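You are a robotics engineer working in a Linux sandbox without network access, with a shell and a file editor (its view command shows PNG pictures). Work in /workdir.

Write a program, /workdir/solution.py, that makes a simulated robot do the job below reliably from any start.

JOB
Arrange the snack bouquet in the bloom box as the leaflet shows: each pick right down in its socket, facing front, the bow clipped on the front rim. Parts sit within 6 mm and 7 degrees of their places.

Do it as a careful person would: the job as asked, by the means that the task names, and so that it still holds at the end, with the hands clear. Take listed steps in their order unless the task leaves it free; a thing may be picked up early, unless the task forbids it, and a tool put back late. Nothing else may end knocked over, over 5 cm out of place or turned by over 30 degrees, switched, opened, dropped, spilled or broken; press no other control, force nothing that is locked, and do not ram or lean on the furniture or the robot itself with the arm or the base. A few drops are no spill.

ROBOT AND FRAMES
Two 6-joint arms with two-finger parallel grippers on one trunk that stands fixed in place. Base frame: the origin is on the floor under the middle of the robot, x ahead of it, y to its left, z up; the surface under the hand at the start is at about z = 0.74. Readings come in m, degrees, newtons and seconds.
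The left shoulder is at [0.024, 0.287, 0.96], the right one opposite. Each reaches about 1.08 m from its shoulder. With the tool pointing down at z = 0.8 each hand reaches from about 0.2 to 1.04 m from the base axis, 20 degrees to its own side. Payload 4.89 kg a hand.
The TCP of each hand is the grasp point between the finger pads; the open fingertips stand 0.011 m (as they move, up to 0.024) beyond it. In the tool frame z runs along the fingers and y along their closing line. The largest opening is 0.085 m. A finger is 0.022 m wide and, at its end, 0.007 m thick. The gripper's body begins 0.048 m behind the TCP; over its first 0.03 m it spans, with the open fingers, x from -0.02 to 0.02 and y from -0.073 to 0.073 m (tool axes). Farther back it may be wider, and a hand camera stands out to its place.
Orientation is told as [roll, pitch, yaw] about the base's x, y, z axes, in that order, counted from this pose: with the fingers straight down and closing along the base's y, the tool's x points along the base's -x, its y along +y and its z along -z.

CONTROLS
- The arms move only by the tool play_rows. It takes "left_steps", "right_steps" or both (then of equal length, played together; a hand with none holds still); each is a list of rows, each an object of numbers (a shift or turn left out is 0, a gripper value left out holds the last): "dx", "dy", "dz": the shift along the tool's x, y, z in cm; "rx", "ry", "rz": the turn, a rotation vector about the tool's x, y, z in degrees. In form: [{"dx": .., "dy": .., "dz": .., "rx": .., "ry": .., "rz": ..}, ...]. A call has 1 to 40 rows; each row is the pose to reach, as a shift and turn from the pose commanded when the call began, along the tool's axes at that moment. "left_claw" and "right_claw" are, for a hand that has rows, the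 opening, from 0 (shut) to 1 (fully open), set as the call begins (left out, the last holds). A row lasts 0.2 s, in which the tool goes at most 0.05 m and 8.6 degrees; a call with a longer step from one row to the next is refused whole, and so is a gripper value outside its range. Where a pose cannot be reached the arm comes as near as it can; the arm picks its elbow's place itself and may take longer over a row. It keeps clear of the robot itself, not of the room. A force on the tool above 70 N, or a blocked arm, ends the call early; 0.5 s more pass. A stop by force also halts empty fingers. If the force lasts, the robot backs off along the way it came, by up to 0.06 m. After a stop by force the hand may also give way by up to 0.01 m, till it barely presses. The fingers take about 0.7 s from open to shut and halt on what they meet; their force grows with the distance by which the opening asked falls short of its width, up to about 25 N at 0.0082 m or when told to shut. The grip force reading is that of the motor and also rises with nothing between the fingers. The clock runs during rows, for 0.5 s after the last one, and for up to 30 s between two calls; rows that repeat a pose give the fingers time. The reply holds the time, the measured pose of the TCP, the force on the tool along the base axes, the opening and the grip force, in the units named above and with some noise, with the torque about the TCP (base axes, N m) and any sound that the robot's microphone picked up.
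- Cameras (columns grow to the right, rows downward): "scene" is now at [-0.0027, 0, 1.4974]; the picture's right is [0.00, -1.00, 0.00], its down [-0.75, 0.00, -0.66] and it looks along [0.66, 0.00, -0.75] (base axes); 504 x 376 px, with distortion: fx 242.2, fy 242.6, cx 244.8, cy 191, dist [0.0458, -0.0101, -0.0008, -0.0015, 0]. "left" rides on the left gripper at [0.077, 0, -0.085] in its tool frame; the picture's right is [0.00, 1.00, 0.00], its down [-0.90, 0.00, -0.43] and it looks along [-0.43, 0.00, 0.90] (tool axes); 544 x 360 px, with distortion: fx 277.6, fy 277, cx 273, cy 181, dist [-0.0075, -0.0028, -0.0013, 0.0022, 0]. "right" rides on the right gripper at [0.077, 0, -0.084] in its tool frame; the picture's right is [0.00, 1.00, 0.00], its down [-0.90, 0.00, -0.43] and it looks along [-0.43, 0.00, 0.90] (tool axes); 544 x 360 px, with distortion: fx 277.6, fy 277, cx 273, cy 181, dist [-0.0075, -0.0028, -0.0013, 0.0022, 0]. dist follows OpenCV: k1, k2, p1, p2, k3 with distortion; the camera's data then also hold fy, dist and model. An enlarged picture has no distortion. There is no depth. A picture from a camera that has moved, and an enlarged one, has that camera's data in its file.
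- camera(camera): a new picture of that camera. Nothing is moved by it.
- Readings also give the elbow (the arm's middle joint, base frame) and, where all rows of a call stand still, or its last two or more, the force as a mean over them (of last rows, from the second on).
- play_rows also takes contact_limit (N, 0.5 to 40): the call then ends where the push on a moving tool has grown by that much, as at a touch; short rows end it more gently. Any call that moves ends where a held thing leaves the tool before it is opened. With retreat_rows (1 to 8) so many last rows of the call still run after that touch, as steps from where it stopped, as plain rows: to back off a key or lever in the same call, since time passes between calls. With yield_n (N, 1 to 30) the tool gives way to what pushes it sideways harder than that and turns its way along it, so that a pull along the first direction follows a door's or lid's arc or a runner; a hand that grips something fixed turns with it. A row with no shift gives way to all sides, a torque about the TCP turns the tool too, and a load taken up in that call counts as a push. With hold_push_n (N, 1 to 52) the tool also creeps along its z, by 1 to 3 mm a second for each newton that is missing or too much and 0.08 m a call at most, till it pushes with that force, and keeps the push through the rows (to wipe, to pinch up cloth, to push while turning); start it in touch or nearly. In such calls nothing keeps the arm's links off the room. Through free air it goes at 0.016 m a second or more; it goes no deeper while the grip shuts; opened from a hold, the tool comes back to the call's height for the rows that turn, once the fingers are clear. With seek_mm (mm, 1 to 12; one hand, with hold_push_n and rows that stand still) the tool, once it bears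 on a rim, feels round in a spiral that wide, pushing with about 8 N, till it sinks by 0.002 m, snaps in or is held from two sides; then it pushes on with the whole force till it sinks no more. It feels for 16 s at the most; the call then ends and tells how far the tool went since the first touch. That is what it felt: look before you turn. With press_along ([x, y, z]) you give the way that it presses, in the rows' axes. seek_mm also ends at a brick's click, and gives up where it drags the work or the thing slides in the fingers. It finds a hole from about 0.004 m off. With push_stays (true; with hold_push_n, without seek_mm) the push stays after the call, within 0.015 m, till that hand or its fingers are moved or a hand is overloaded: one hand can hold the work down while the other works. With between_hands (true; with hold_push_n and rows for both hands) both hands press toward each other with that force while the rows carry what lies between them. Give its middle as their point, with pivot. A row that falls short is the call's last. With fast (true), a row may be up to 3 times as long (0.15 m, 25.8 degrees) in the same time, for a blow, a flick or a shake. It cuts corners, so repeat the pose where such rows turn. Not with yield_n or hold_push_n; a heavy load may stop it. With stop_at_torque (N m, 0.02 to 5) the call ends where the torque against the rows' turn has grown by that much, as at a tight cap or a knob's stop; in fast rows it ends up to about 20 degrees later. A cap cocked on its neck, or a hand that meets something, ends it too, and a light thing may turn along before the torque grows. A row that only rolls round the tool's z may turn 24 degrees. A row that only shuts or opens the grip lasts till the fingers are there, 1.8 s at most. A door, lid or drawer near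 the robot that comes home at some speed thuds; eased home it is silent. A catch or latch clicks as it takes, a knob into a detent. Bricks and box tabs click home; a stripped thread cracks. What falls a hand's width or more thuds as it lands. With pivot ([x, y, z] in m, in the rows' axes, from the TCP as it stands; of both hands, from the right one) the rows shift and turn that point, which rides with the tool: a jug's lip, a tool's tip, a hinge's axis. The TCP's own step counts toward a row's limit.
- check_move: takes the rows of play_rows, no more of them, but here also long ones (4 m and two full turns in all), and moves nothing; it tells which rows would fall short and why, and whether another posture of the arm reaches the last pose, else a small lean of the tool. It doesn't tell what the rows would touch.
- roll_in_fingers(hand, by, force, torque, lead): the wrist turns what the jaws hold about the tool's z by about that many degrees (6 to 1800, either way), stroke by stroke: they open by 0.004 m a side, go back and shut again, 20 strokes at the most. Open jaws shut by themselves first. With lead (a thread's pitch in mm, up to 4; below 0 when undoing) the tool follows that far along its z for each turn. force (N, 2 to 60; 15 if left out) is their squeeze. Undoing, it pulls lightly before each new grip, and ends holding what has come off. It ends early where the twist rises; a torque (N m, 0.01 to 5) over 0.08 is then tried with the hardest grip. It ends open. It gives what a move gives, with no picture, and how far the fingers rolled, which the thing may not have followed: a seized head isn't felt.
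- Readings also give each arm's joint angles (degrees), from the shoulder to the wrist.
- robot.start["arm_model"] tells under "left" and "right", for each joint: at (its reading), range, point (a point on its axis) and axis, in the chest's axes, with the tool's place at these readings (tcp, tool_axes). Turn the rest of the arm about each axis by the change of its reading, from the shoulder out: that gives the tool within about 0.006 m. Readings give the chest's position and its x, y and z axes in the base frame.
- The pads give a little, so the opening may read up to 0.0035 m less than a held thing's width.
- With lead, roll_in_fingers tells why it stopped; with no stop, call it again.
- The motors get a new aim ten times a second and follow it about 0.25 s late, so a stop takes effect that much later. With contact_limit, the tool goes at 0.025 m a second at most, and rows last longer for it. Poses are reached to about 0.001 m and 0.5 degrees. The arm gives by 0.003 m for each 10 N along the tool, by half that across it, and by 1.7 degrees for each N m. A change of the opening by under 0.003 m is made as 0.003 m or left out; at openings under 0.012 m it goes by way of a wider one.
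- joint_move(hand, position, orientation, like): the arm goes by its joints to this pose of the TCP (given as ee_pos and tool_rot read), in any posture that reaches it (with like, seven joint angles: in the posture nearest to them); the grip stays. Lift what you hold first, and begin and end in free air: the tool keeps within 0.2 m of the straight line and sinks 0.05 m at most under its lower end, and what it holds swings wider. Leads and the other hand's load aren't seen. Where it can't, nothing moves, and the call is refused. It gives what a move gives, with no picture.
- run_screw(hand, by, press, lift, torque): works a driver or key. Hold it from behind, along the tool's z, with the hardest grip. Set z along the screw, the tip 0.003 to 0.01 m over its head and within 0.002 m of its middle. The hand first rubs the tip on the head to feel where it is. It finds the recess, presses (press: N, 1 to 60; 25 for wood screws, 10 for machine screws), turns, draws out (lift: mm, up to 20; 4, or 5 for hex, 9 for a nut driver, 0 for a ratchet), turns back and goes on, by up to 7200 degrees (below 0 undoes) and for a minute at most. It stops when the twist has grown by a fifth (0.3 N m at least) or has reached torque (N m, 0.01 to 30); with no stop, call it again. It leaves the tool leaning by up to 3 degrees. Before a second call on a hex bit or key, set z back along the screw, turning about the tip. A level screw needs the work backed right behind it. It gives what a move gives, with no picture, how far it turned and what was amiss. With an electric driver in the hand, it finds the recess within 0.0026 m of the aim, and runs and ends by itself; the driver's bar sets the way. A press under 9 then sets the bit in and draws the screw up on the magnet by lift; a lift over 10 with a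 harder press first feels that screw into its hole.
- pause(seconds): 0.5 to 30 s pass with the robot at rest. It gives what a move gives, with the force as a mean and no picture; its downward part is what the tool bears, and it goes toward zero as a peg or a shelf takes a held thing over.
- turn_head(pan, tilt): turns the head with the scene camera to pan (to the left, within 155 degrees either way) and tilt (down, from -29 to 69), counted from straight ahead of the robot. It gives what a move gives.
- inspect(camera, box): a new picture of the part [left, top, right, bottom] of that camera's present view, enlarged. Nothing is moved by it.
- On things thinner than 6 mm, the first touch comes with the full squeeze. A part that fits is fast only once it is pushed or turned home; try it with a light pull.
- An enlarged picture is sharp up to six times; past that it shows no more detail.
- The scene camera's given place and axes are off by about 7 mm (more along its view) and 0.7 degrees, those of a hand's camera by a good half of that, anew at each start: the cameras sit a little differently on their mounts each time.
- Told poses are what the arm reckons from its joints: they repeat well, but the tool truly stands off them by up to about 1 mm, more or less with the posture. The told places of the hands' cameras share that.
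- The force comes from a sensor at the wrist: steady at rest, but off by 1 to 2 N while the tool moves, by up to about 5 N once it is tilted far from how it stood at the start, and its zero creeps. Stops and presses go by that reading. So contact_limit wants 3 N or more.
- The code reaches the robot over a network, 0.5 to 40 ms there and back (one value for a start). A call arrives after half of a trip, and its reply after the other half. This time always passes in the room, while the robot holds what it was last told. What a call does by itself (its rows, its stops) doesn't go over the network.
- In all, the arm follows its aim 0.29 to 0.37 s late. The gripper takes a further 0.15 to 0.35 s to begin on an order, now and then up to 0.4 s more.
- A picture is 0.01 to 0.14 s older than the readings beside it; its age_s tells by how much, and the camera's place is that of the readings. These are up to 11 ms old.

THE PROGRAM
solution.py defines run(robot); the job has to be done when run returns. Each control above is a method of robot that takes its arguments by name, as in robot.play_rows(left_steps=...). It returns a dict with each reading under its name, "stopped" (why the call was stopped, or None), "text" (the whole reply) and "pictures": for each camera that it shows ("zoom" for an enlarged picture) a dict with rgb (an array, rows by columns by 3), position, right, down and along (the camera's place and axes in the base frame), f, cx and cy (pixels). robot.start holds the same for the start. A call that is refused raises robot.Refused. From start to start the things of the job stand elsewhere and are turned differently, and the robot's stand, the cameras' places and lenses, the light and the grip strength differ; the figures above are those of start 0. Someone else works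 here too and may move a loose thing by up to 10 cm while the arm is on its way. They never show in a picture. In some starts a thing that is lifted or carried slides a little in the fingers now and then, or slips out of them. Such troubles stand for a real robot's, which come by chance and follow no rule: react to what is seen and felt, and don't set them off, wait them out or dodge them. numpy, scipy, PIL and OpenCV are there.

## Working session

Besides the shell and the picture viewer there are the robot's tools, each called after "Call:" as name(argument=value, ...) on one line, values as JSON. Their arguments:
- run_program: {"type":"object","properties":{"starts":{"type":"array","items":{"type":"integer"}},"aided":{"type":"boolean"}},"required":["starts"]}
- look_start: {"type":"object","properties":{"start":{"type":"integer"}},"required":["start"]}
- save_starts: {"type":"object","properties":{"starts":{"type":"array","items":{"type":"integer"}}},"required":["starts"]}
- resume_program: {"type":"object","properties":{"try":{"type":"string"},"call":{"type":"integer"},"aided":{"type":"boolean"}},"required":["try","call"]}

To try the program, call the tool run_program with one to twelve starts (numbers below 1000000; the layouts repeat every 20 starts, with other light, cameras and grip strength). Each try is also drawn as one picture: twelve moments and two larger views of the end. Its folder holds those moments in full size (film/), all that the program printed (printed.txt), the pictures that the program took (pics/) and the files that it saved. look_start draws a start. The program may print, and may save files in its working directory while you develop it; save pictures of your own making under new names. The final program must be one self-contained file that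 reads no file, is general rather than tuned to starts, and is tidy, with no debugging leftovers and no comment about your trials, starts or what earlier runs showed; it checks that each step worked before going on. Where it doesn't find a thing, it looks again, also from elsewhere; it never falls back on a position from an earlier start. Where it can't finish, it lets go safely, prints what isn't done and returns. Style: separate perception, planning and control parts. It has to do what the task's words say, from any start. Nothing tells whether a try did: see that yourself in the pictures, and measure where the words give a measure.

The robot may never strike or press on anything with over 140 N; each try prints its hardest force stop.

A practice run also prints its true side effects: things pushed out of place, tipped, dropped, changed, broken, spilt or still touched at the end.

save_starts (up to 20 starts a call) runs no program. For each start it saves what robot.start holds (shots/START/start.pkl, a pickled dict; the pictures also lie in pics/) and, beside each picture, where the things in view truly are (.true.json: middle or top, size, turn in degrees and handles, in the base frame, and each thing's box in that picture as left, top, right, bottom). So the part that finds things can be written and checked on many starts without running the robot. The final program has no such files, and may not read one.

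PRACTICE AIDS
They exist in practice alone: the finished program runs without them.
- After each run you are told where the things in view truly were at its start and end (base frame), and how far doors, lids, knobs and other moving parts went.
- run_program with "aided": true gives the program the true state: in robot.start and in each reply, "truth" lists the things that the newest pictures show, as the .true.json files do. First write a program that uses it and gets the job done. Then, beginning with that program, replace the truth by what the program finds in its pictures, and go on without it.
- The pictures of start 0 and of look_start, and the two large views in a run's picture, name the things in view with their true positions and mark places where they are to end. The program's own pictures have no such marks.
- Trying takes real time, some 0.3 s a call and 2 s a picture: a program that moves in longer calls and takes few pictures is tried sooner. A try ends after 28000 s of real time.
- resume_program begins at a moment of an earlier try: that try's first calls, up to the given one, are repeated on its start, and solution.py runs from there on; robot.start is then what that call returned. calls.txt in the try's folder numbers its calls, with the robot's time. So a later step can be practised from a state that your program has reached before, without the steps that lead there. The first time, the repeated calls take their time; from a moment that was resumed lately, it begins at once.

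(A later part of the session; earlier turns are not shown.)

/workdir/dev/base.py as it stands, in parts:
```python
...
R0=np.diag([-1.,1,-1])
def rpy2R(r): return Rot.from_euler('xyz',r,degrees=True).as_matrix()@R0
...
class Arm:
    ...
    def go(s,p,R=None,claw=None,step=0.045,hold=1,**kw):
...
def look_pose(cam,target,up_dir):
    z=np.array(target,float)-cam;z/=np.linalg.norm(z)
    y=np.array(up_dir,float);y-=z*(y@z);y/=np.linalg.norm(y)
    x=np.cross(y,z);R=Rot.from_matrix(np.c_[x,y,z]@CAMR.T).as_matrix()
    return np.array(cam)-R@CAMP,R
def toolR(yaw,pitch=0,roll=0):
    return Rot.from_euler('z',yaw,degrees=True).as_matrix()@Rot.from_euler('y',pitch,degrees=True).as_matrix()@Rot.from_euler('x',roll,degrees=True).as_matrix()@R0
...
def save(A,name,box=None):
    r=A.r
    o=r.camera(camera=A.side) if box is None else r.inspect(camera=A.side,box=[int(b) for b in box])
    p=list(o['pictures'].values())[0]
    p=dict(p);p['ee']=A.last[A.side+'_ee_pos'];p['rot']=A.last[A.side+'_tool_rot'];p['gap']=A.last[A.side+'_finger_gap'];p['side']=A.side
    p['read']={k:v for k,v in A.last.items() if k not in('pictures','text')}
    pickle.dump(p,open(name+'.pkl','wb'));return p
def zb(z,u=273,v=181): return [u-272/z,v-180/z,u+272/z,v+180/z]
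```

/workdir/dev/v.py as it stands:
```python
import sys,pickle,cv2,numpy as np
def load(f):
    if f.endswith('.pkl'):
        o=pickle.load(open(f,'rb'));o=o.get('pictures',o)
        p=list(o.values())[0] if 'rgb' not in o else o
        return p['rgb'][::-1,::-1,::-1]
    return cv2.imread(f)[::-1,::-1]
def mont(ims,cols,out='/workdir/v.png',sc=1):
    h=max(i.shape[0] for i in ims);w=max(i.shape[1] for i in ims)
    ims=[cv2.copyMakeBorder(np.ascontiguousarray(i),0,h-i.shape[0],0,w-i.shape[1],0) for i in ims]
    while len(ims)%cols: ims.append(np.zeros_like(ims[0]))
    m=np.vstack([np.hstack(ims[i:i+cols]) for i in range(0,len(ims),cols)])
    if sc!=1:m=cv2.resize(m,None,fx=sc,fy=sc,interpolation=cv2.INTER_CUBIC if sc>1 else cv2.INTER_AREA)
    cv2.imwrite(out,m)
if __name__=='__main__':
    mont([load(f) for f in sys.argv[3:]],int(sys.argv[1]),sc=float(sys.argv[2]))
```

```bash
cd /workdir/runs/005_start4; head -12 printed.txt; python3 -c "
import pickle,glob
for f in sorted(glob.glob('box*.pkl')):
    p=pickle.load(open(f,'rb'));print(f,p['ee'],p['rot'],p['read'][p['side']+'_joint angles'])
p=pickle.load(open('box03.pkl','rb'));print(p['read'])
"; python3 ../../dev/v.py 3 1 grip100.pkl grip35.pkl grip0.pkl gripside.pkl gripback.pkl mouth00.pkl
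```

```text
stop/short None [0.7312 0.1354 1.1255] [0.77707586 0.079      1.13      ]
stop/short None [0.7715 0.0843 0.9585] [0.77707586 0.079      0.94043862]
stop/short None [0.7693 0.0849 0.9687] [0.77707586 0.079      1.13      ]
stop/short None [0.7804 0.0746 1.1296] [0.81754155 0.079      1.13      ]
stop/short None [0.7805 0.0746 1.1194] [0.81754155 0.079      0.92692879]
stop/short None [0.7804 0.076  1.119 ] [0.81754155 0.079      1.13      ]
stop/short None [0.7775 0.0756 1.1181] [0.7378629 0.0871371 1.13     ]
stop/short None [0.7486 0.0448 1.1294] [0.746      0.02053638 1.13      ]
stop/short None [0.7435 0.0227 1.0209] [0.746      0.02053638 1.13      ]
stop/short None [0.7401 0.0261 1.0249] [0.69954758 0.079      1.13      ]
stop/short None [0.7319 0.0364 1.031 ] [0.69954758 0.079      1.06824547]
stop/short None [ 0.6934 -0.0541  1.1334] [0.77707586 0.079      1.13      ]
box00.pkl [0.7715, 0.0843, 0.9585] [-0.3, 24.1, -0.2] [13.7, 69.8, 0.0, 3.4, 49.8, 84.3, 12.4]
box01.pkl [0.6776, 0.0788, 0.9614] [0.0, -4.8, 0.2] [18.5, 29.3, 0.0, 81.0, 114.8, 91.5, 18.6]
box02.pkl [0.7382, 0.0708, 0.9433] [0.1, 10.1, 45.6] [14.3, 41.8, 0.0, 60.9, 97.5, 81.3, 59.5]
box03.pkl [0.7464, 0.0266, 0.9661] [0.0, 0.3, 90.3] [20.0, 43.4, 0.0, 55.6, 99.1, 89.7, 110.3]
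box04.pkl [0.7461, 0.137, 0.9329] [0.0, 35.4, 90.5] [0.7, 34.3, 0.0, 83.4, 118.7, 54.6, 91.5]
box05.pkl [0.7562, 0.0691, 0.9531] [0.3, 10.1, 135.1] [15.2, 37.1, 0.0, 71.1, 116.9, 84.8, 150.7]
box06.pkl [0.7805, 0.0746, 1.1194] [10.3, 22.8, 80.0] [9.2, 60.0, 0.0, 1.7, 50.2, 67.7, 84.8]
box07.pkl [0.7366, 0.0877, 0.9435] [-0.2, 9.9, -45.1] [17.4, 44.3, 0.0, 55.5, 91.0, 94.4, -27.4]
box08.pkl [0.7451, 0.1317, 0.9655] [-0.1, 0.0, -89.9] [12.4, 36.2, 0.0, 67.8, 104.0, 90.0, -77.5]
box09.pkl [0.7544, 0.089, 0.9524] [0.0, 9.8, -134.7] [18.2, 39.1, 0.0, 66.8, 110.3, 98.8, -116.8]
box10.pkl [0.7443, 0.0215, 0.9322] [-0.4, 35.1, -90.5] [29.3, 61.6, 0.0, 28.4, 70.8, 120.1, -55.9]
box11.pkl [0.7319, 0.0364, 1.031] [4.3, 30.0, -70.5] [26.9, 65.1, 0.0, 4.8, 50.2, 113.5, -40.6]
box12.pkl [0.6997, -0.0433, 1.1165] [0.1, 18.7, -0.3] [18.1, 58.8, 0.0, 1.2, 42.2, 84.1, 17.5]
box13.pkl [0.677, 0.079, 0.9607] [0.2, -5.1, 0.2] [30.0, 41.5, 0.0, 60.8, 106.9, 92.4, 29.7]
box14.pkl [0.7368, 0.0705, 0.9434] [0.1, 10.0, 45.2] [27.6, 63.1, 0.0, 20.2, 73.7, 93.0, -17.4]
box15.pkl [0.7457, 0.0262, 0.9655] [0.1, -0.1, 89.8] [23.6, 48.2, 0.0, 47.0, 95.2, 89.9, -66.2]
box16.pkl [0.7437, 0.0351, 1.1118] [-0.4, 2.8, 89.8] [25.0, 60.2, 0.0, 1.9, 61.3, 92.7, -64.8]
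box17.pkl [0.7562, 0.0685, 0.9524] [0.0, 10.3, 134.8] [28.8, 53.7, 0.0, 40.2, 96.7, 99.8, -106.3]
box18.pkl [0.7553, 0.067, 1.0858] [0.0, 10.4, 132.7] [28.8, 62.9, 0.0, 2.1, 67.5, 100.1, -104.1]
box19.pkl [0.7501, 0.0657, 1.0788] [-0.7, 10.7, 120.1] [29.1, 63.7, 0.0, 1.2, 65.7, 100.7, -91.2]
box20.pkl [0.7458, 0.1031, 1.0543] [3.6, 4.8, -155.2] [29.5, 56.7, 0.0, 19.5, 80.7, 94.0, -175.3]
box21.pkl [0.7445, 0.1048, 1.0546] [3.6, 4.9, -155.3] [29.7, 56.8, 0.0, 19.3, 80.6, 94.0, -175.1]
box22.pkl [0.7448, 0.1058, 1.0561] [3.8, 5.3, -154.8] [29.8, 56.3, 0.0, 20.2, 81.5, 94.2, -175.5]
box23.pkl [0.7427, 0.1067, 1.057] [3.8, 5.3, -154.8] [29.9, 56.0, 0.0, 20.6, 81.6, 94.2, -175.4]
{'stopped': None, 'time': 23.7, 'left_ee_pos': [0.7464, 0.0266, 0.9661], 'left_tool_rot': [0.0, 0.3, 90.3], 'left_contact_force': [0.3, 0.1, 0.9], 'left_mean force': [0.48, 0.05, 0.29], 'left_ft_torque': [-0.02, 0.05, -0.01], 'left_finger_gap': 0.0852, 'left_finger_force': 0.0, 'left_joint angles': [20.0, 43.4, 0.0, 55.6, 99.1, 89.7, 110.3], 'left_elbow': [0.332, 0.3139, 1.2689], 'right_ee_pos': [0.4496, -0.4496, 1.1499], 'right_tool_rot': [0.0, 0.1, 0.0], 'right_contact_force': [-0.1, 0.2, -0.4], 'right_mean force': [-0.04, 0.18, -0.16], 'right_ft_torque': [-0.02, -0.03, 0.02], 'right_finger_gap': 0.0852, 'right_finger_force': 0.1, 'right_joint angles': [-24.4, -16.9, 0.0, 103.2, 86.2, 90.0, -24.4], 'right_elbow': [-0.05, -0.3621, 1.3671], "left joints allow a turn about the tool's z of": [280.0, -60.0], 'chest position': [0.0, -0.0001, 0.96], 'chest axes': [[1.0, 0.0, 0.0], [0.0, 1.0, 0.0], [0.0, 0.0, 1.0]], 'head pan, tilt': [2.5, 44.4]}
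```

View /workdir/v.png

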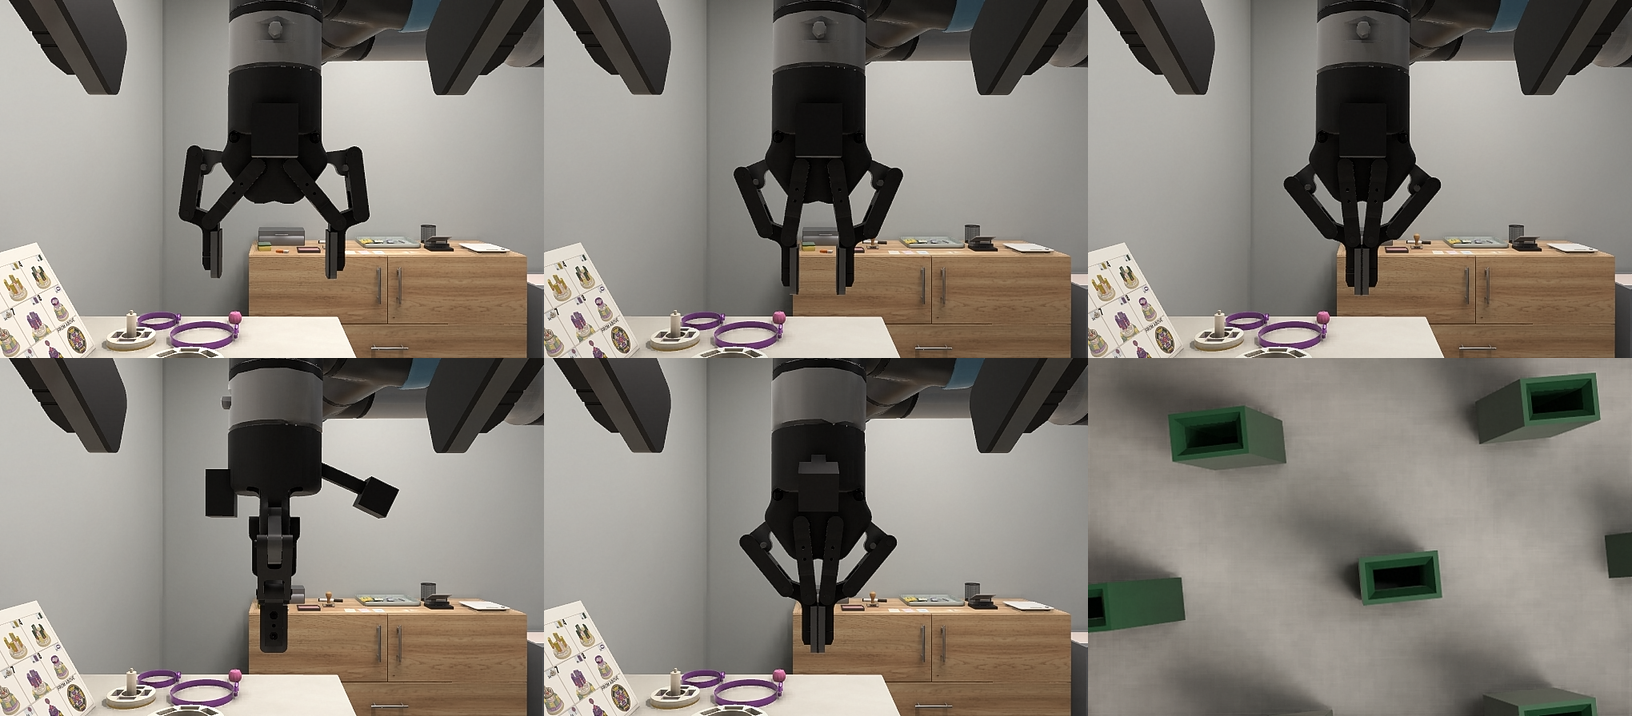

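```bash
cd /workdir; cat > dev/geo.py <<'E'
import numpy as np, cv2, pickle
from scipy.spatial.transform import Rotation as Rot
from scipy.ndimage import map_coordinates
from base import rpy2R
def rv(v): return Rot.from_rotvec(v).as_matrix()
def Rz(a): return rv([0,0,np.radians(a)])
def Ry(a): return rv([0,np.radians(a),0])
def Rx(a): return rv([np.radians(a),0,0])
class V:
    def __init__(s,p):
        if isinstance(p,str):
            p=pickle.load(open(p,'rb'))
            if 'pictures' in p:p=list(p['pictures'].values())[0]
        s.raw=p;s.rgb=p['rgb'];s.p0=np.array(p['position']);R=np.c_[p['right'],p['down'],p['along']]
        u,_,vt=np.linalg.svd(R);s.R0=u@vt;s.f=p['f'];s.fy=p.get('fy',p['f']);s.cx=p['cx'];s.cy=p['cy'];s.dist=p.get('dist',None)
        s.cal(np.zeros(6))
    def cal(s,c,fs=1):
        s.p=s.p0+s.R0@c[:3];s.R=s.R0@rv(c[3:6]);s.fs=fs;return s
    def proj(s,P):
        Q=(np.asarray(P)-s.p)@s.R;x=Q[...,0]/Q[...,2];y=Q[...,1]/Q[...,2]
        if s.dist is not None:
            k1,k2,p1,p2,k3=s.dist;r=x*x+y*y;g=1+r*(k1+r*(k2+r*k3))
            x,y=x*g+2*p1*x*y+p2*(r+2*x*x),y*g+p1*(r+2*y*y)+2*p2*x*y
        return np.stack([s.f*s.fs*x+s.cx,s.fy*s.fs*y+s.cy],-1)
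    def ray(s,uv):
        uv=np.asarray(uv,float);d=np.stack([(uv[...,0]-s.cx)/s.f/s.fs,(uv[...,1]-s.cy)/s.fy/s.fs,np.ones(uv.shape[:-1])],-1)
        return d@s.R.T
    def plane(s,uv,p0,n):
        d=s.ray(uv);t=((np.array(p0)-s.p)@n)/(d@n);return s.p+d*t[...,None]
    def rect(s,o,ex,ey,w,h,res):
        xs=np.arange(-w/2,w/2,res)+res/2;ys=np.arange(h/2,-h/2,-res)-res/2
        P=np.array(o)+xs[None,:,None]*np.array(ex)+ys[:,None,None]*np.array(ey)
        uv=s.proj(P).astype(np.float32);return cv2.remap(s.rgb,uv[...,0],uv[...,1],cv2.INTER_CUBIC)
EDG=[(a,(a+1)%3,(a+2)%3,sb,sc) for a in range(3) for sb in(-1,1) for sc in(-1,1)]
def hidden(cam,P,cubs,eps=3e-4):
    out=np.zeros(len(P),bool)
    for c,R,h in cubs:
        o=(cam-c)@R;d=(P-cam)@R;d=np.where(np.abs(d)<1e-12,1e-12,d);h=np.maximum(h-5e-5,1e-5)
        t1=(-h-o)/d;t2=(h-o)/d;tn=np.minimum(t1,t2).max(1);tf=np.maximum(t1,t2).min(1)
        out|=(tn<tf)&(tf>0)&(tn<1-eps/np.linalg.norm(P-cam,axis=1))
    return out
def samples(cam,cub,step=0.002,sil=True):
    c,R,h=cub;o=(cam-c)@R;U=[];D=[];N=[]
    for a,b,cc,sb,sc in EDG:
        vb=o[b]*sb>h[b];vc=o[cc]*sc>h[cc]
        if (vb!=vc) if sil else (vb or vc):
            n=max(1,int(2*h[a]/step));u=np.zeros((n,3));u[:,a]=((np.arange(n)+.5)/n*2-1)*(1-0.0005/h[a] if h[a]>0.001 else 1);u[:,b]=sb;u[:,cc]=sc
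            d=np.zeros((n,3));d[:,a]=1;m=np.zeros((n,3));m[:,b]=sb;m[:,cc]=sc
            U.append(u);D.append(d);N.append(m)
    return np.vstack(U),np.vstack(D),np.vstack(N)
def draw(v,cubs,sc=2,col=(0,255,255)):
    im=cv2.resize(v.rgb[:,:,::-1],None,fx=sc,fy=sc,interpolation=cv2.INTER_CUBIC)
    for cub in cubs:
        U,D,N=samples(v.p,cub,0.0015,False);P=cub[0]+(U*cub[2])@cub[1].T;P=P[~hidden(v.p,P,cubs)]
        for u in (v.proj(P)+.5)*sc-.5:
            if abs(u).max()<5000: cv2.circle(im,(int(round(u[0])),int(round(u[1]))),0,col,-1)
    return im[::-1,::-1]
E
cat > dev/fitbox.py <<'E'
import sys;sys.path.insert(0,'/workdir/dev')
from geo import *;from v import mont
from scipy.optimize import least_squares
ids=[0,1,2,3,4,5,7,8,9,10,13,14,15,17,16,12]
vs=[V('/workdir/runs/005_start4/box%02d.pkl'%i) for i in ids]
side=[0 if v.raw['side']=='left' else 1 for v in vs]
# mouth x,y,z,tilt
S=[(-.0685,-.037,.06,-15),(-.023,-.037,.06,-5),(.023,-.037,.06,5),(.0685,-.037,.06,15),(-.054,-.011,.06,-15),(0,-.011,.06,0),(.054,-.011,.06,15),
   (-.078,.014,.06,-22),(-.029,.014,.06,-7),(.029,.014,.06,7),(.078,.014,.06,22),(-.055,.039,.06,-15),(0,.039,.06,0),(.055,.039,.06,15)]
S=np.array(S);S[:,3]/=1000
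def cubs(x):
    Rb=Rz(x[3]*1000)@rv([x[4],x[5],0]);c=x[:3];w,t=x[6:8];bw,bd,bh,wt,fl=x[8:13];S=x[13:69].reshape(14,4);out=[]
    for s in S:
        R=Ry(s[3]*1000);out.append((c+Rb@(s[:3]-R[:,2]*0.03),Rb@R,np.array([w/2,t/2,.03])))
    for sg in(-1,1):
        out.append((c+Rb@[0,sg*(bd-wt)/2,bh/2],Rb,np.array([bw/2,wt/2,bh/2])))
        out.append((c+Rb@[sg*(bw-wt)/2,0,bh/2],Rb,np.array([wt/2,bd/2,bh/2])))
    out.append((c+Rb@[0,0,fl/2],Rb,np.array([bw/2-wt,bd/2-wt,fl/2])))
    return out
x=np.r_[.746,.079,.74,-.084,0,0,.0126,.0075,.19,.112,.068,.0025,.02,S.ravel()]
if __name__=='__main__':
    # triangulate by plane sweep: rectified pictures at several heights
    Rb=Rz(-84)
    ims=[]
    for z in(.785,.795,.805,.815):
        a=np.mean([v.rect([.746,.079,z],Rb[:,0],Rb[:,1],.21,.13,.0004).astype(float) for v in vs[:10]],0);ims.append(np.clip(a*1.6,0,255).astype(np.uint8)[:,:,::-1])
    mont(ims+[draw(vs[1],cubs(x),1),draw(vs[4],cubs(x),1)],3)
E
python3 dev/fitbox.py
```

```text
(no output)
```

View /workdir/v.png

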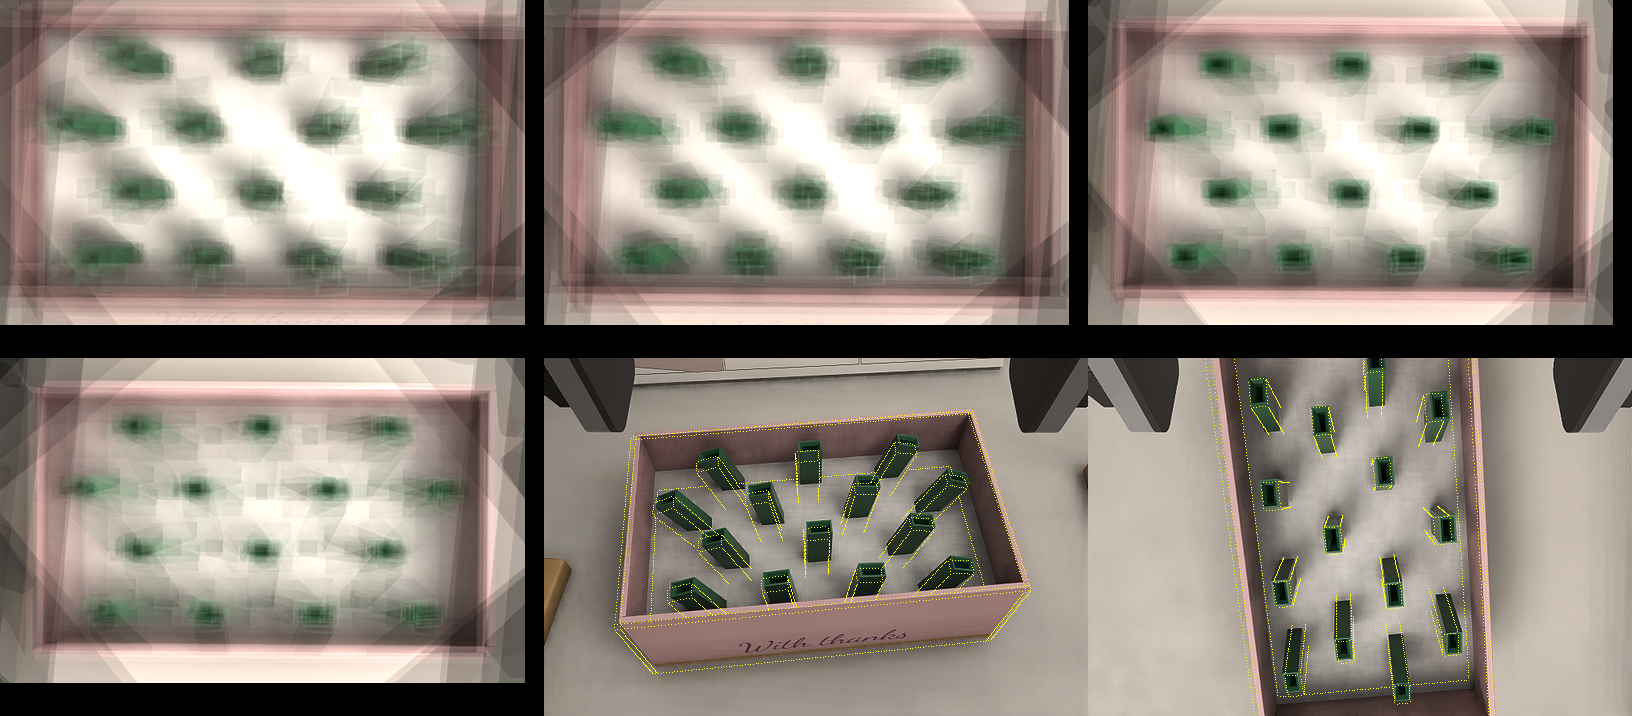

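```bash
cd /workdir; cat > dev/ba.py <<'E'
import sys;sys.path.insert(0,'/workdir/dev')
from fitbox import *
np.set_printoptions(precision=2,suppress=True,linewidth=160)
def search(ch,uv,n,rng,pol):
    t=np.arange(-rng-1,rng+1.01,.5);pts=uv[:,None]+t[None,:,None]*n[:,None];tg=np.c_[-n[:,1],n[:,0]]
    pr=sum(map_coordinates(ch,[(pts+k*tg[:,None])[...,1],(pts+k*tg[:,None])[...,0]],order=1,mode='nearest') for k in(-1,0,1))/3
    g=(pr[:,2:]-pr[:,:-2])*pol[:,None];t=t[1:-1]
    w=g*np.exp(-.5*(t/rng)**2)
    i=np.clip(w.argmax(1),1,len(t)-2);k=np.arange(len(i));a,b,c=g[k,i-1],g[k,i],g[k,i+1]
    off=np.clip(.5*(a-c)/np.minimum(a-2*b+c,-1e-6),-1,1)*.5
    return t[i]+off,b
def measure(v,cb,rng):
    out=[];im=cv2.GaussianBlur(v.rgb.astype(np.float32),(0,0),.7)
    red=im[...,0];pink=im[...,0]-im[...,1]
    for j,cub in enumerate(cb[:-1]):
        U,D,N=samples(v.p,cub,0.0015 if j<14 else .004,True)
        P=cub[0]+(U*cub[2])@cub[1].T;uv=v.proj(P);d=v.proj(P+1e-3*D@cub[1].T)-uv;n=np.c_[-d[:,1],d[:,0]];n/=np.linalg.norm(n,axis=1)[:,None]
        m=v.proj(P+1e-4*N@cub[1].T)-uv;n*=np.sign((m*n).sum(1))[:,None]
        ok=~hidden(v.p,P,cb)&(uv>6).all(1)&(uv<[538,352]).all(1)
        far=v.p+v.ray(uv+n*3)*1.0
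        ok&=~hidden(v.p,far,cb[:14]) if j<14 else ~hidden(v.p,far,cb[14:18])|(U[:,2]>.999)&~hidden(v.p,far,cb[14:18])
        if not ok.any():continue
        U,uv,n=U[ok],uv[ok],n[ok]
        t,g=search(red if j<14 else pink,uv,n,rng,np.ones(len(uv))*(1 if j<14 else -1));ok=g>(6 if j<14 else 2.5)
        out.append((j,U[ok],(uv+t[:,None]*n)[ok],n[ok]))
    # floor line of the sockets
    return out
x[13:69].reshape(14,4)[:,2]=.067;x[12]=.035
nv=len(vs);X=np.r_[x,np.zeros(14),np.zeros(6*nv)]
def setcams(X):
    for i,v in enumerate(vs):
        h=X[69+7*side[i]:76+7*side[i]];v.cal(h[:6]+X[83+6*i:89+6*i],1+h[6])
def res(X,M,only=None):
    setcams(X);cb=cubs(X[:69]);C=np.array([c[0] for c in cb]);RH=np.array([c[1]*c[2] for c in cb]);r=[]
    for v,(J,U,uv,n) in zip(vs,M):
        P=C[J]+np.einsum('nij,nj->ni',RH[J],U);r.append(((v.proj(P)-uv)*n).sum(1)*np.where(J<14,1,.5))
    return np.concatenate(r)
sig=np.r_[np.ones(3),1,1e-3,1e-3,np.ones(6)*.01,1e-6,np.ones(56)*.01,np.tile([.004]*3+[.007]*3+[.003],2),np.tile([.0005]*3+[.001]*3,nv)];X0=X.copy();sig[2]=1e-5
for it,rng in enumerate([12,10,8,6,4,3,2,2,2]):
    setcams(X);cb=cubs(X[:69]);M=[]
    for v in vs:
        o=measure(v,cb,rng);M.append((np.concatenate([[a[0]]*len(a[1]) for a in o]).astype(int),)+tuple(np.vstack([a[k] for a in o]) for k in(1,2,3)))
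    for sub in range(2):
        r=res(X,M);J=np.array([(res(X+np.eye(len(X))[k]*1e-6,M)-r)/1e-6 for k in range(len(X))]).T
        s=max(.3,rng/5);w=1/(1+(r/s)**2)/(s*3)**2
        X=X-np.linalg.solve((J.T*w)@J+np.diag(sig**-2.),(J.T*w)@r+(X-X0)/sig**2)
    print(it,len(r),np.median(abs(r)))
print(X[:13]*1000);print(X[13:69].reshape(14,4)*1000);print(X[69:83].reshape(2,7)*1000);print(X[83:].reshape(-1,6)*1000)
np.save('dev/ba.npy',X);setcams(X)
mont([draw(vs[i],cubs(X[:69]),2)[150:600,100:900] for i in(1,8)],2)
E
time python3 dev/ba.py
```

```text
0 13517 1.077232752504753
1 13688 0.28744260278862754
2 13447 0.22252184928222216
3 13414 0.19394848354920707
4 13296 0.16738290152873037
5 13189 0.14771932960120693
6 13070 0.13219637323345806
7 13030 0.12749397457744216
8 13050 0.12644765219408366
[745.98  79.31 740.   -84.44  -0.17  -0.    12.55   7.47 189.04 111.37  67.31   2.98  35.  ]
[[-67.34 -38.8   63.55 -20.1 ]
 [-22.67 -38.77  63.37  -5.99]
 [ 22.56 -38.79  63.11   5.97]
 [ 66.77 -38.79  62.64  19.81]
 [-52.48 -12.95  64.23 -15.92]
 [ -0.   -12.93  65.06  -0.  ]
 [ 52.29 -12.92  64.02  15.79]
 [-77.09  12.97  62.95 -24.02]
 [-28.29  12.97  64.86  -9.1 ]
 [ 28.2   12.97  64.71   9.05]
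 [ 76.51  12.95  62.2   23.61]
 [-54.38  38.8   63.79 -18.23]
 [ -0.06  38.82  64.29  -0.15]
 [ 54.14  38.81  63.41  17.92]]
[[ 1.58 -1.43 -0.55  1.28 -0.18  0.31  0.77]
 [ 4.52  3.27 -7.86  4.59  3.51  0.45 -0.38]]
[[ 0.1  -0.08  0.11  0.1   0.09  0.17]
 [ 0.03 -0.36 -0.16  0.25  0.02  0.  ]
 [ 0.03 -0.01 -0.11  0.05 -0.03  0.15]
 [ 0.19 -0.02 -0.11  0.09  0.28 -0.15]
 [ 0.14  0.27  0.25 -0.22  0.19 -0.01]
 [ 0.02  0.15 -0.1  -0.13  0.01 -0.2 ]
 [-0.24 -0.22  0.02  0.15 -0.14 -0.58]
 [-0.14  0.09  0.05 -0.08 -0.14 -0.19]
 [-0.    0.17 -0.05 -0.24 -0.15  0.58]
 [-0.11 -0.02  0.08  0.06 -0.13  0.24]
 [ 0.17  0.4   0.45 -0.51  0.16  0.46]
 [-0.02  0.07 -0.1  -0.04 -0.04  0.11]
 [-0.24 -0.03 -0.27  0.05 -0.28 -0.02]
 [ 0.01 -0.61 -0.18  0.83 -0.24 -0.16]
 [-0.11 -0.   -0.   -0.01 -0.07 -0.22]
 [ 0.26  0.22 -0.02 -0.23  0.54 -0.15]]
real	0m13.593s
user	0m15.603s
sys	0m0.204s
```

View /workdir/v.png

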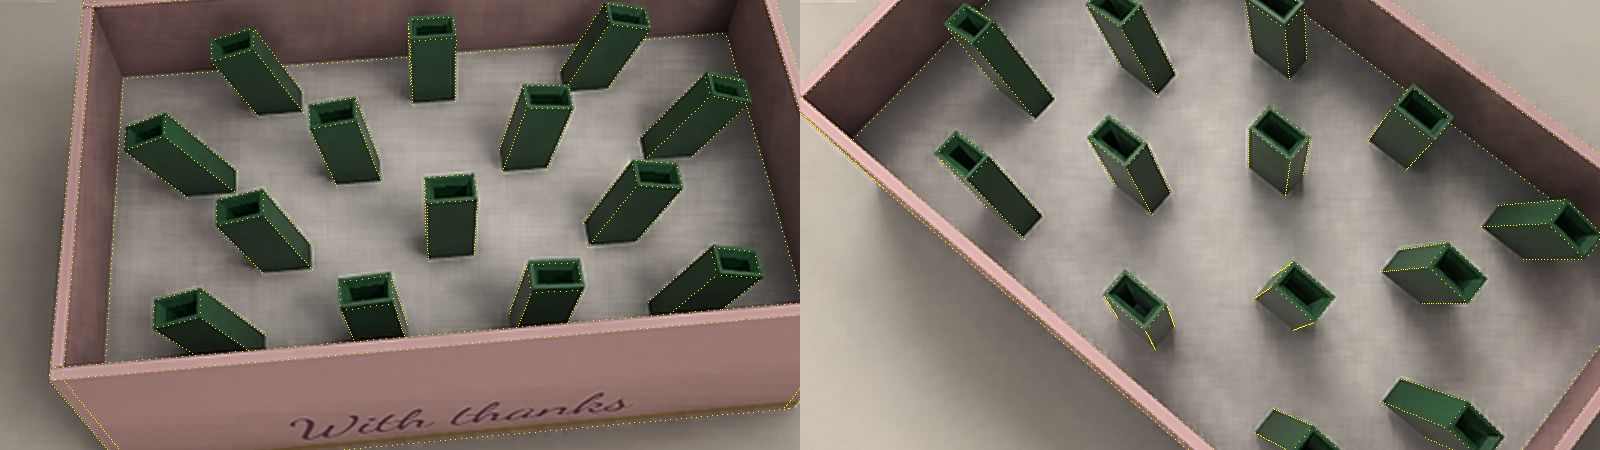

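```bash
cd /workdir; cat > dev/kin.py <<'E'
import numpy as np
from scipy.spatial.transform import Rotation as Rot
UP=np.array([0,0,1.])
class Kin:
    A2,A3,D4,D5,D6=0.425,0.392,0.134,0.100,0.242
    def __init__(s,side):
        s.g=1 if side=='left' else -1;s.base=np.array([0.06,0.42*s.g,0.96])
    def fk(s,q):
        q=np.radians(q);g=s.g;h=-g*q[...,0];z0=np.zeros_like(h)
        f=np.stack([np.cos(h),np.sin(h),z0],-1);l=-g*np.stack([-np.sin(h),np.cos(h),z0],-1)
        c=lambda a:np.cos(a)[...,None];n=lambda a:np.sin(a)[...,None]
        a=q[...,1];b=a+q[...,2];ph=b-q[...,3]
        el=s.base+s.A2*(n(a)*f+c(a)*UP);w1=el+s.A3*(n(b)*f+c(b)*UP)
        w=c(ph)*f-n(ph)*UP;d=-c(ph)*UP-n(ph)*f
        w2=w1+s.D4*l;w3=w2+s.D5*w;z=n(q[...,4])*d+c(q[...,4])*l
        y0=np.cross(z,-w);x=-c(q[...,5])*w-g*n(q[...,5])*y0
        return w3+s.D6*z,np.stack([x,np.cross(z,x),z],-1),(el,w1,w2,w3,l)
    def ik(s,p,R):
        g=s.g;z=R[...,2];w3=p-s.D6*z-s.base;r=np.hypot(w3[...,0],w3[...,1])
        h=np.arctan2(w3[...,1],w3[...,0])+g*np.arcsin(np.clip(s.D4/r,-1,1));z0=np.zeros_like(h)
        f=np.stack([np.cos(h),np.sin(h),z0],-1);l=-g*np.stack([-np.sin(h),np.cos(h),z0],-1)
        dot=lambda a,b:(a*b).sum(-1)
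        q5=np.arccos(np.clip(dot(z,l),-1,1));ph=np.arctan2(-dot(z,f),-z[...,2])
        w=np.cos(ph)[...,None]*f-np.sin(ph)[...,None]*UP;y0=np.cross(z,-w)
        q6=np.arctan2(-g*dot(R[...,0],y0),-dot(R[...,0],w))
        w1=w3-s.D5*w;u,v=dot(w1,f),w1[...,2]
        with np.errstate(invalid='ignore'):q3=np.arccos((u*u+v*v-s.A2**2-s.A3**2)/(2*s.A2*s.A3))
        q2=np.arctan2(u,v)-np.arctan2(s.A3*np.sin(q3),s.A2+s.A3*np.cos(q3))
        return np.degrees(np.stack([-g*h,q2,q3,q2+q3-ph,q5,q6],-1))
if __name__=='__main__':
    import pickle,glob
    from base import *
    np.set_printoptions(precision=2,suppress=True,linewidth=160)
    for f in sorted(glob.glob('/workdir/runs/005_start4/box*.pkl'))[::3]:
        p=pickle.load(open(f,'rb'));sd=p['side'];K=Kin(sd);q=np.delete(p['read'][sd+'_joint angles'],2)
        P,R,_=K.fk(q);Rr=rpy2R(p['rot']);Rc=np.c_[p['right'],p['down'],p['along']]
        print(sd,(P-p['ee'])*1000,Rot.from_matrix(R.T@Rr).as_rotvec(degrees=True),K.ik(np.array(p['ee']),Rr)-q,Rr.T@(p['position']-np.array(p['ee']))*1000)
    for s in range(0,20,3):
        st=pickle.load(open(f'/workdir/shots/{s}/start.pkl','rb'))
        for sd in('left','right'):
            m=st['arm_model'][sd];p=st['pictures'][sd];Rr=np.array(st['chest axes']).T@np.array(m['tool_axes']).T;Rc=np.c_[p['right'],p['down'],p['along']]
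            print(s,m['point'][0],Rr.T@(p['position']-np.array(st[sd+'_ee_pos']))*1000,Rot.from_matrix(CAMR.T@Rr.T@Rc).as_rotvec()*1000,p['f'],p['rgb'].shape,st['pictures']['scene']['f'])
E
cd dev; python3 kin.py
```

```text
left [-0.57 -0.27  0.84] [0.05 0.05 0.03] [-0.04  0.91 -1.76 -0.89 -0.05 -0.07] [ 78.26   0.03 -85.06]
left [-0.07 -0.35 -0.45] [ 0.01 -0.02 -0.  ] [-0.02 -0.03 -0.01 -0.04  0.02 -0.02] [ 77.65   0.   -84.99]
left [ 0.1  -0.08 -0.4 ] [ 0.02 -0.05 -0.04] [ 0.01  0.27 -0.64 -0.34  0.04  0.06] [ 77.42   0.27 -84.84]
left [ 0.23  0.53 -0.75] [-0.02 -0.03  0.04] [ 0.03 -0.03 -0.06 -0.09 -0.04 -0.01] [ 77.81  -0.1  -84.89]
right [-0.28 -0.56 -0.1 ] [-0.01 -0.02 -0.01] [ 0.03   nan   nan   nan -0.01  0.02] [ 77.33  -0.09 -84.99]
right [0.18 0.15 0.25] [-0.06 -0.01 -0.  ] [-0.01 -0.01  0.03 -0.02 -0.03 -0.01] [ 77.05  -0.02 -85.13]
right [ 0.11 -0.21 -0.19] [ 0.03 -0.   -0.02] [ 0.01  0.01 -0.04 -0.01 -0.01 -0.01] [ 77.37  -0.1  -85.64]
right [-0.04  0.44 -0.54] [-0.01  0.07  0.1 ] [-0.02 -0.17  0.26  0.17  0.01  0.07] [ 77.5   -0.01 -85.36]
0 [0.06, 0.42, 0.0] [ 77.73   0.41 -85.06] [0.84 1.48 0.73] 277.6 (360, 544, 3) 242.2
0 [0.06, -0.42, 0.0] [ 77.39   0.11 -85.11] [0.91 1.28 0.6 ] 277.6 (360, 544, 3) 242.2
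3 [0.06, 0.42, 0.0] [ 77.67  -0.06 -85.04] [2.02 0.76 0.27] 277.6 (360, 544, 3) 197.4
3 [0.06, -0.42, 0.0] [ 77.17  -0.08 -85.42] [1.56 1.03 0.4 ] 277.6 (360, 544, 3) 197.4
6 [0.06, 0.42, 0.0] [ 77.88   0.49 -84.73] [ 2.28 -0.99  1.3 ] 277.6 (360, 544, 3) 253.1
6 [0.06, -0.42, 0.0] [ 77.12  -0.15 -85.18] [ 2.53 -1.17  1.33] 277.6 (360, 544, 3) 253.1
9 [0.06, 0.42, 0.0] [ 77.77   0.25 -84.82] [2.14 0.2  1.42] 277.6 (360, 544, 3) 215.9
9 [0.06, -0.42, 0.0] [ 77.27  -0.15 -85.13] [2.24 0.06 1.24] 277.6 (360, 544, 3) 215.9
12 [0.06, 0.42, 0.0] [ 77.41   0.16 -84.89] [ 1.29  0.21 -0.87] 277.6 (360, 544, 3) 254.5
12 [0.06, -0.42, 0.0] [ 77.31   0.06 -85.28] [ 1.4   0.3  -1.15] 277.6 (360, 544, 3) 254.5
15 [0.06, 0.42, 0.0] [ 77.67   0.16 -84.73] [2.24 1.66 0.88] 277.6 (360, 544, 3) 200.5
15 [0.06, -0.42, 0.0] [ 77.24  -0.14 -84.95] [2.31 1.62 1.02] 277.6 (360, 544, 3) 200.5
18 [0.06, 0.42, 0.0] [ 77.76   0.1  -84.94] [0.9  0.28 0.18] 277.6 (360, 544, 3) 199.5
18 [0.06, -0.42, 0.0] [ 77.24  -0.18 -85.56] [0.89 0.11 0.09] 277.6 (360, 544, 3) 199.5
```

```bash
cd /workdir; cat dev/base.py > solution.py; cat >> solution.py <<'E'
def run(robot):
    L=Arm(robot,'left');R=Arm(robot,'right')
    def rd(A,tag):
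        o=A.last;print(tag,o[A.side+'_ee_pos'],o[A.side+'_finger_gap'],o[A.side+'_finger_force'],o.get(A.side+'_mean force'),o['stopped'])
    jobs=[(R,'daisy',[.608,-.233],-90,.838,.45,.07),(R,'greet',[.734,-.234],-90,.885,.25,.1),(R,'owl',[.794,-.138],-90,.895,.25,.1),(R,'bow',[.609,-.137],-90,.815,.45,.0),
          (L,'coco',[.537,.286],-96,.905,.4,.1),(L,'wafer',[.596,.28],-96,.94,.33,.12),(L,'money',[.729,.363],-96,.985,.25,.14)]
    cur=None
    for A,name,xy,yaw,z,op,drop in jobs:
        B=L if A is R else R;g=1 if A is L else -1
        if cur is not A:
            A.go([.42,g*.3,1.15],toolR(0));B.go([.42,-g*.3,1.15],toolR(0))
            p,Q=look_pose(np.array([.38,-g*.32,1.12]),[.38,0,1.04],[0,0,1]);B.go(p,Q,hold=3,claw=1);cur=A
        ty=yaw+180 if A is R else yaw
        A.go([xy[0],xy[1],1.08],toolR(ty),claw=op)
        A.go([xy[0],xy[1],z+.05],hold=2);save(A,name+'_pre')
        A.go([xy[0],xy[1],z],step=.01,hold=2,contact_limit=5);rd(A,name+' down')
        A.go(A.p,claw=0,hold=6);rd(A,'shut');save(A,name+'_grip')
        p0=A.p.copy();A.go(p0+[0,0,.01],step=.003,hold=2);rd(A,'lift');A.go(p0+[0,0,.05],step=.01);rd(A,'lift')
        hz=max(1.12,z+.2) if name!='money' else 1.1
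        A.go([xy[0],xy[1],hz])
        if name=='money':A.go([xy[0],.48,hz]);A.go([.38,.48,hz])
        zs=1.04+(z-.756)/2
        A.go([.38,0,zs],toolR(0),hold=3);rd(A,'station');save(A,name+'_own');save(A,name+'_ownz',zb(3,273,215))
        for y in(0,90,-90,-g*179):
            if abs(y)>100:y=g*-150
            A.go(A.p,toolR(y),hold=3);save(B,name+'_%d'%y,zb(1.3 if name in('money','wafer','coco') else 2))
            pickle.dump(A.last,open(name+'_%d_hold.pk'%y,'wb'))
            if abs(y)<=90:
                save(B,name+'_%d_tip'%y,zb(5,273,181-(z-.756-.03)/2/.33*272 if name!='bow' else 181))
            if abs(y)==90:A.go(A.p,toolR(0))
        A.go(A.p,toolR(0))
        if name=='money':A.go([.38,.48,hz]);A.go([xy[0],.48,hz],toolR(ty))
        A.go([xy[0],xy[1],hz],toolR(ty));A.go(p0+[0,0,.035],hold=2)
        A.go(p0,step=.005,hold=2,contact_limit=6);rd(A,'back')
        A.go(A.p,claw=op,hold=5);A.go([xy[0],xy[1],1.08])
E
```

```text
(no output)
```

Call:
run_program(starts=[4])

```text
start 4: the program ran to its end; ended at 424 s after 227 calls; force stops 0; side effects: none; picture: runs/006_start4/film.png
truly, at the start (base frame, m): bloom box middle [0.746, 0.079, 0.774], turned -84.0 degrees; pink daisy pick middle [0.608, -0.233, 0.801], turned -90.0 degrees; white daisy pick middle [0.668, -0.137, 0.801], turned -90.0 degrees; white daisy pick middle [0.668, -0.233, 0.801], turned -90.0 degrees; pink daisy pick middle [0.717, -0.159, 0.762], turned -146.0 degrees; owl pick middle [0.794, -0.138, 0.828], turned -90.0 degrees; greeting pick middle [0.734, -0.234, 0.823], turned -90.0 degrees; owl pick middle [0.793, -0.234, 0.828], turned -90.0 degrees; coconut pick middle [0.546, 0.381, 0.837], turned -96.0 degrees; wafer pick middle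 [0.605, 0.375, 0.848], turned -96.0 degrees; wafer pick middle [0.596, 0.28, 0.848], turned -96.0 degrees; coconut pick middle [0.537, 0.286, 0.837], turned -96.0 degrees; money pick middle [0.669, 0.369, 0.874], turned -96.0 degrees; money pick middle [0.66, 0.273, 0.874], turned -96.0 degrees; money pick middle [0.729, 0.363, 0.874], turned -96.0 degrees; clip-on bow middle [0.609, -0.137, 0.786], turned -90.0 degrees
truly, at the end (base frame, m): bloom box middle [0.746, 0.079, 0.774], turned -84.0 degrees; pink daisy pick middle [0.607, -0.233, 0.801], turned -91.0 degrees; white daisy pick middle [0.668, -0.138, 0.801], turned -91.0 degrees; white daisy pick middle [0.667, -0.234, 0.801], turned -91.0 degrees; pink daisy pick middle [0.717, -0.159, 0.762], turned -146.0 degrees; owl pick middle [0.793, -0.139, 0.828], turned -91.0 degrees; greeting pick middle [0.732, -0.234, 0.823], turned -91.0 degrees; owl pick middle [0.792, -0.235, 0.828], turned -91.0 degrees; coconut pick middle [0.544, 0.381, 0.837], turned -96.0 degrees; wafer pick middle [0.603, 0.375, 0.848], turned -96.0 degrees; wafer pick middle [0.593, 0.28, 0.848], turned -96.0 degrees; coconut pick middle [0.534, 0.286, 0.837], turned -96.0 degrees; money pick middle [0.667, 0.368, 0.874], turned -96.0 degrees; money pick middle [0.656, 0.273, 0.874], turned -96.0 degrees; money pick middle [0.728, 0.358, 0.874], turned -96.0 degrees; clip-on bow middle [0.609, -0.137, 0.786], turned -91.0 degrees
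1, 0.9351] 0.004 36.2 None None
station [0.3801, 0.0001, 1.1048] 0.004 36.5 [-0.09, 0.07, -0.29] None
back [0.7339, -0.234, 0.8853] 0.004 36.3 [-0.43, -0.21, 0.33] None
owl down [0.7943, -0.1377, 0.8954] 0.0208 0.0 [0.06, 0.07, 0.21] None
shut [0.794, -0.1376, 0.8954] 0.0012 32.5 [-0.92, 0.1, 0.33] None
lift [0.7941, -0.1376, 0.9056] 0.0012 32.3 [-0.36, 0.05, -0.6] None
lift [0.7942, -0.1376, 0.9449] 0.0012 32.1 None None
station [0.3801, -0.0002, 1.1098] 0.0012 32.2 [-0.16, -0.02, -0.11] None
back [0.7939, -0.1377, 0.8953] 0.0012 32.1 [-0.14, -0.11, 1.12] None
bow down [0.6092, -0.1366, 0.815] 0.038 0.1 [0.01, -0.35, 0.23] None
shut [0.6092, -0.1365, 0.8151] 0.0192 39.7 [-0.07, -0.39, 0.33] None
lift [0.6092, -0.1364, 0.8249] 0.0192 40.1 [0.15, -0.23, -0.45] None
lift [0.6088, -0.137, 0.8656] 0.0192 39.7 None None
station [0.3803, -0.0, 1.0699] 0.0192 39.3 [0.27, -0.13, -0.18] None
stop/short stopped in row 9 (right hand): the force on the tool changed by as much as was asked; the commanded pose now lies on the row's line, as far along as the tool got [ 0.6089 -0.1367  0.8211] [ 0.609 -0.137  0.815]
back [0.6089, -0.1367, 0.8211] 0.0192 40.1 None stopped in row 9 (right hand): the force on the tool changed by as much as was asked; the commanded pose now lies on the row's line, as far along as the tool got
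coco down [0.5367, 0.2862, 0.9047] 0.0345 0.0 [-0.08, 0.07, 0.32] None
shut [0.537, 0.2861, 0.9048] 0.014 39.8 [1.0, -0.01, 0.51] None
lift [0.5364, 0.2861, 0.9141] 0.014 40.0 [1.14, 0.07, -0.68] None
lift [0.5365, 0.2859, 0.9548] 0.014 39.5 None None
station [0.3799, -0.0002, 1.1143] 0.014 40.0 [-0.34, 0.01, 0.03] None
back [0.5363, 0.2859, 0.9049] 0.014 40.1 [0.1, 0.21, 0.54] None
wafer down [0.5955, 0.2801, 0.9395] 0.0283 0.0 [0.07, 0.31, 0.33] None
shut [0.5955, 0.2801, 0.9395] 0.0108 39.8 [0.05, 0.31, 0.41] None
lift [0.5952, 0.2799, 0.9492] 0.0108 40.0 [-0.56, 0.0, -0.69] None
lift [0.595, 0.2798, 0.9891] 0.0108 38.9 None None
station [0.3802, -0.0001, 1.1325] 0.0108 39.6 [-0.11, 0.01, -0.13] None
back [0.5955, 0.2801, 0.9397] 0.0108 39.8 [-0.63, 0.44, 0.2] None
money down [0.7287, 0.3633, 0.9843] 0.0208 0.0 [-0.27, 0.18, 0.2] None
shut [0.7287, 0.3633, 0.9843] 0.0012 32.8 [-0.25, 0.25, 0.3] None
lift [0.7286, 0.3632, 0.994] 0.0012 32.3 [-0.61, 0.22, -0.36] None
lift [0.7285, 0.3633, 1.0341] 0.0012 32.4 None None
station [0.3806, -0.0003, 1.1548] 0.0012 32.2 [-0.46, 0.29, 0.24] None
back [0.729, 0.3631, 0.9845] 0.0012 32.6 [-0.37, 0.39, 0.78] None
```

```bash
cd /workdir/runs/006_start4; head -12 printed.txt | cut -c1-120; python3 -c "
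import sys;sys.path.insert(0,'/workdir/dev')
from v import *
ims=[]
for n in ['daisy','greet','owl','bow','coco','wafer','money']:
    ims.append([load(f'{n}_{y}.pkl')[:,162:382] for y in (90,0,-90)])
mont([ims[i][j] for j in range(3) for i in range(7)],7)
mont([load(f'{n}_own.pkl') for n in ['daisy','greet','owl','coco','wafer','money']],3,'/workdir/v2.png')
"
```

```text
daisy down [0.608, -0.2329, 0.8381] 0.0384 0.0 [0.08, -0.09, 0.19] None
shut [0.6081, -0.2329, 0.8384] 0.0072 39.3 [0.37, -0.11, 0.7] None
lift [0.608, -0.2332, 0.8479] 0.0072 39.3 [0.13, -0.11, -0.38] None
lift [0.608, -0.233, 0.8884] 0.0072 40.1 None None
station [0.3801, 0.0003, 1.081] 0.0072 39.6 [0.04, 0.07, -0.28] None
back [0.6083, -0.2324, 0.8384] 0.0072 40.2 [-0.17, 0.06, 1.13] None
greet down [0.7345, -0.2343, 0.8853] 0.0212 0.0 [0.02, -0.01, 0.01] None
shut [0.7343, -0.2343, 0.8854] 0.004 35.7 [-0.83, 0.03, 0.29] None
lift [0.7337, -0.2343, 0.895] 0.004 35.5 [-0.16, -0.16, -0.66] None
lift [0.7339, -0.2341, 0.9351] 0.004 36.2 None None
station [0.3801, 0.0001, 1.1048] 0.004 36.5 [-0.09, 0.07, -0.29] None
back [0.7339, -0.234, 0.8853] 0.004 36.3 [-0.43, -0.21, 0.33] None
```

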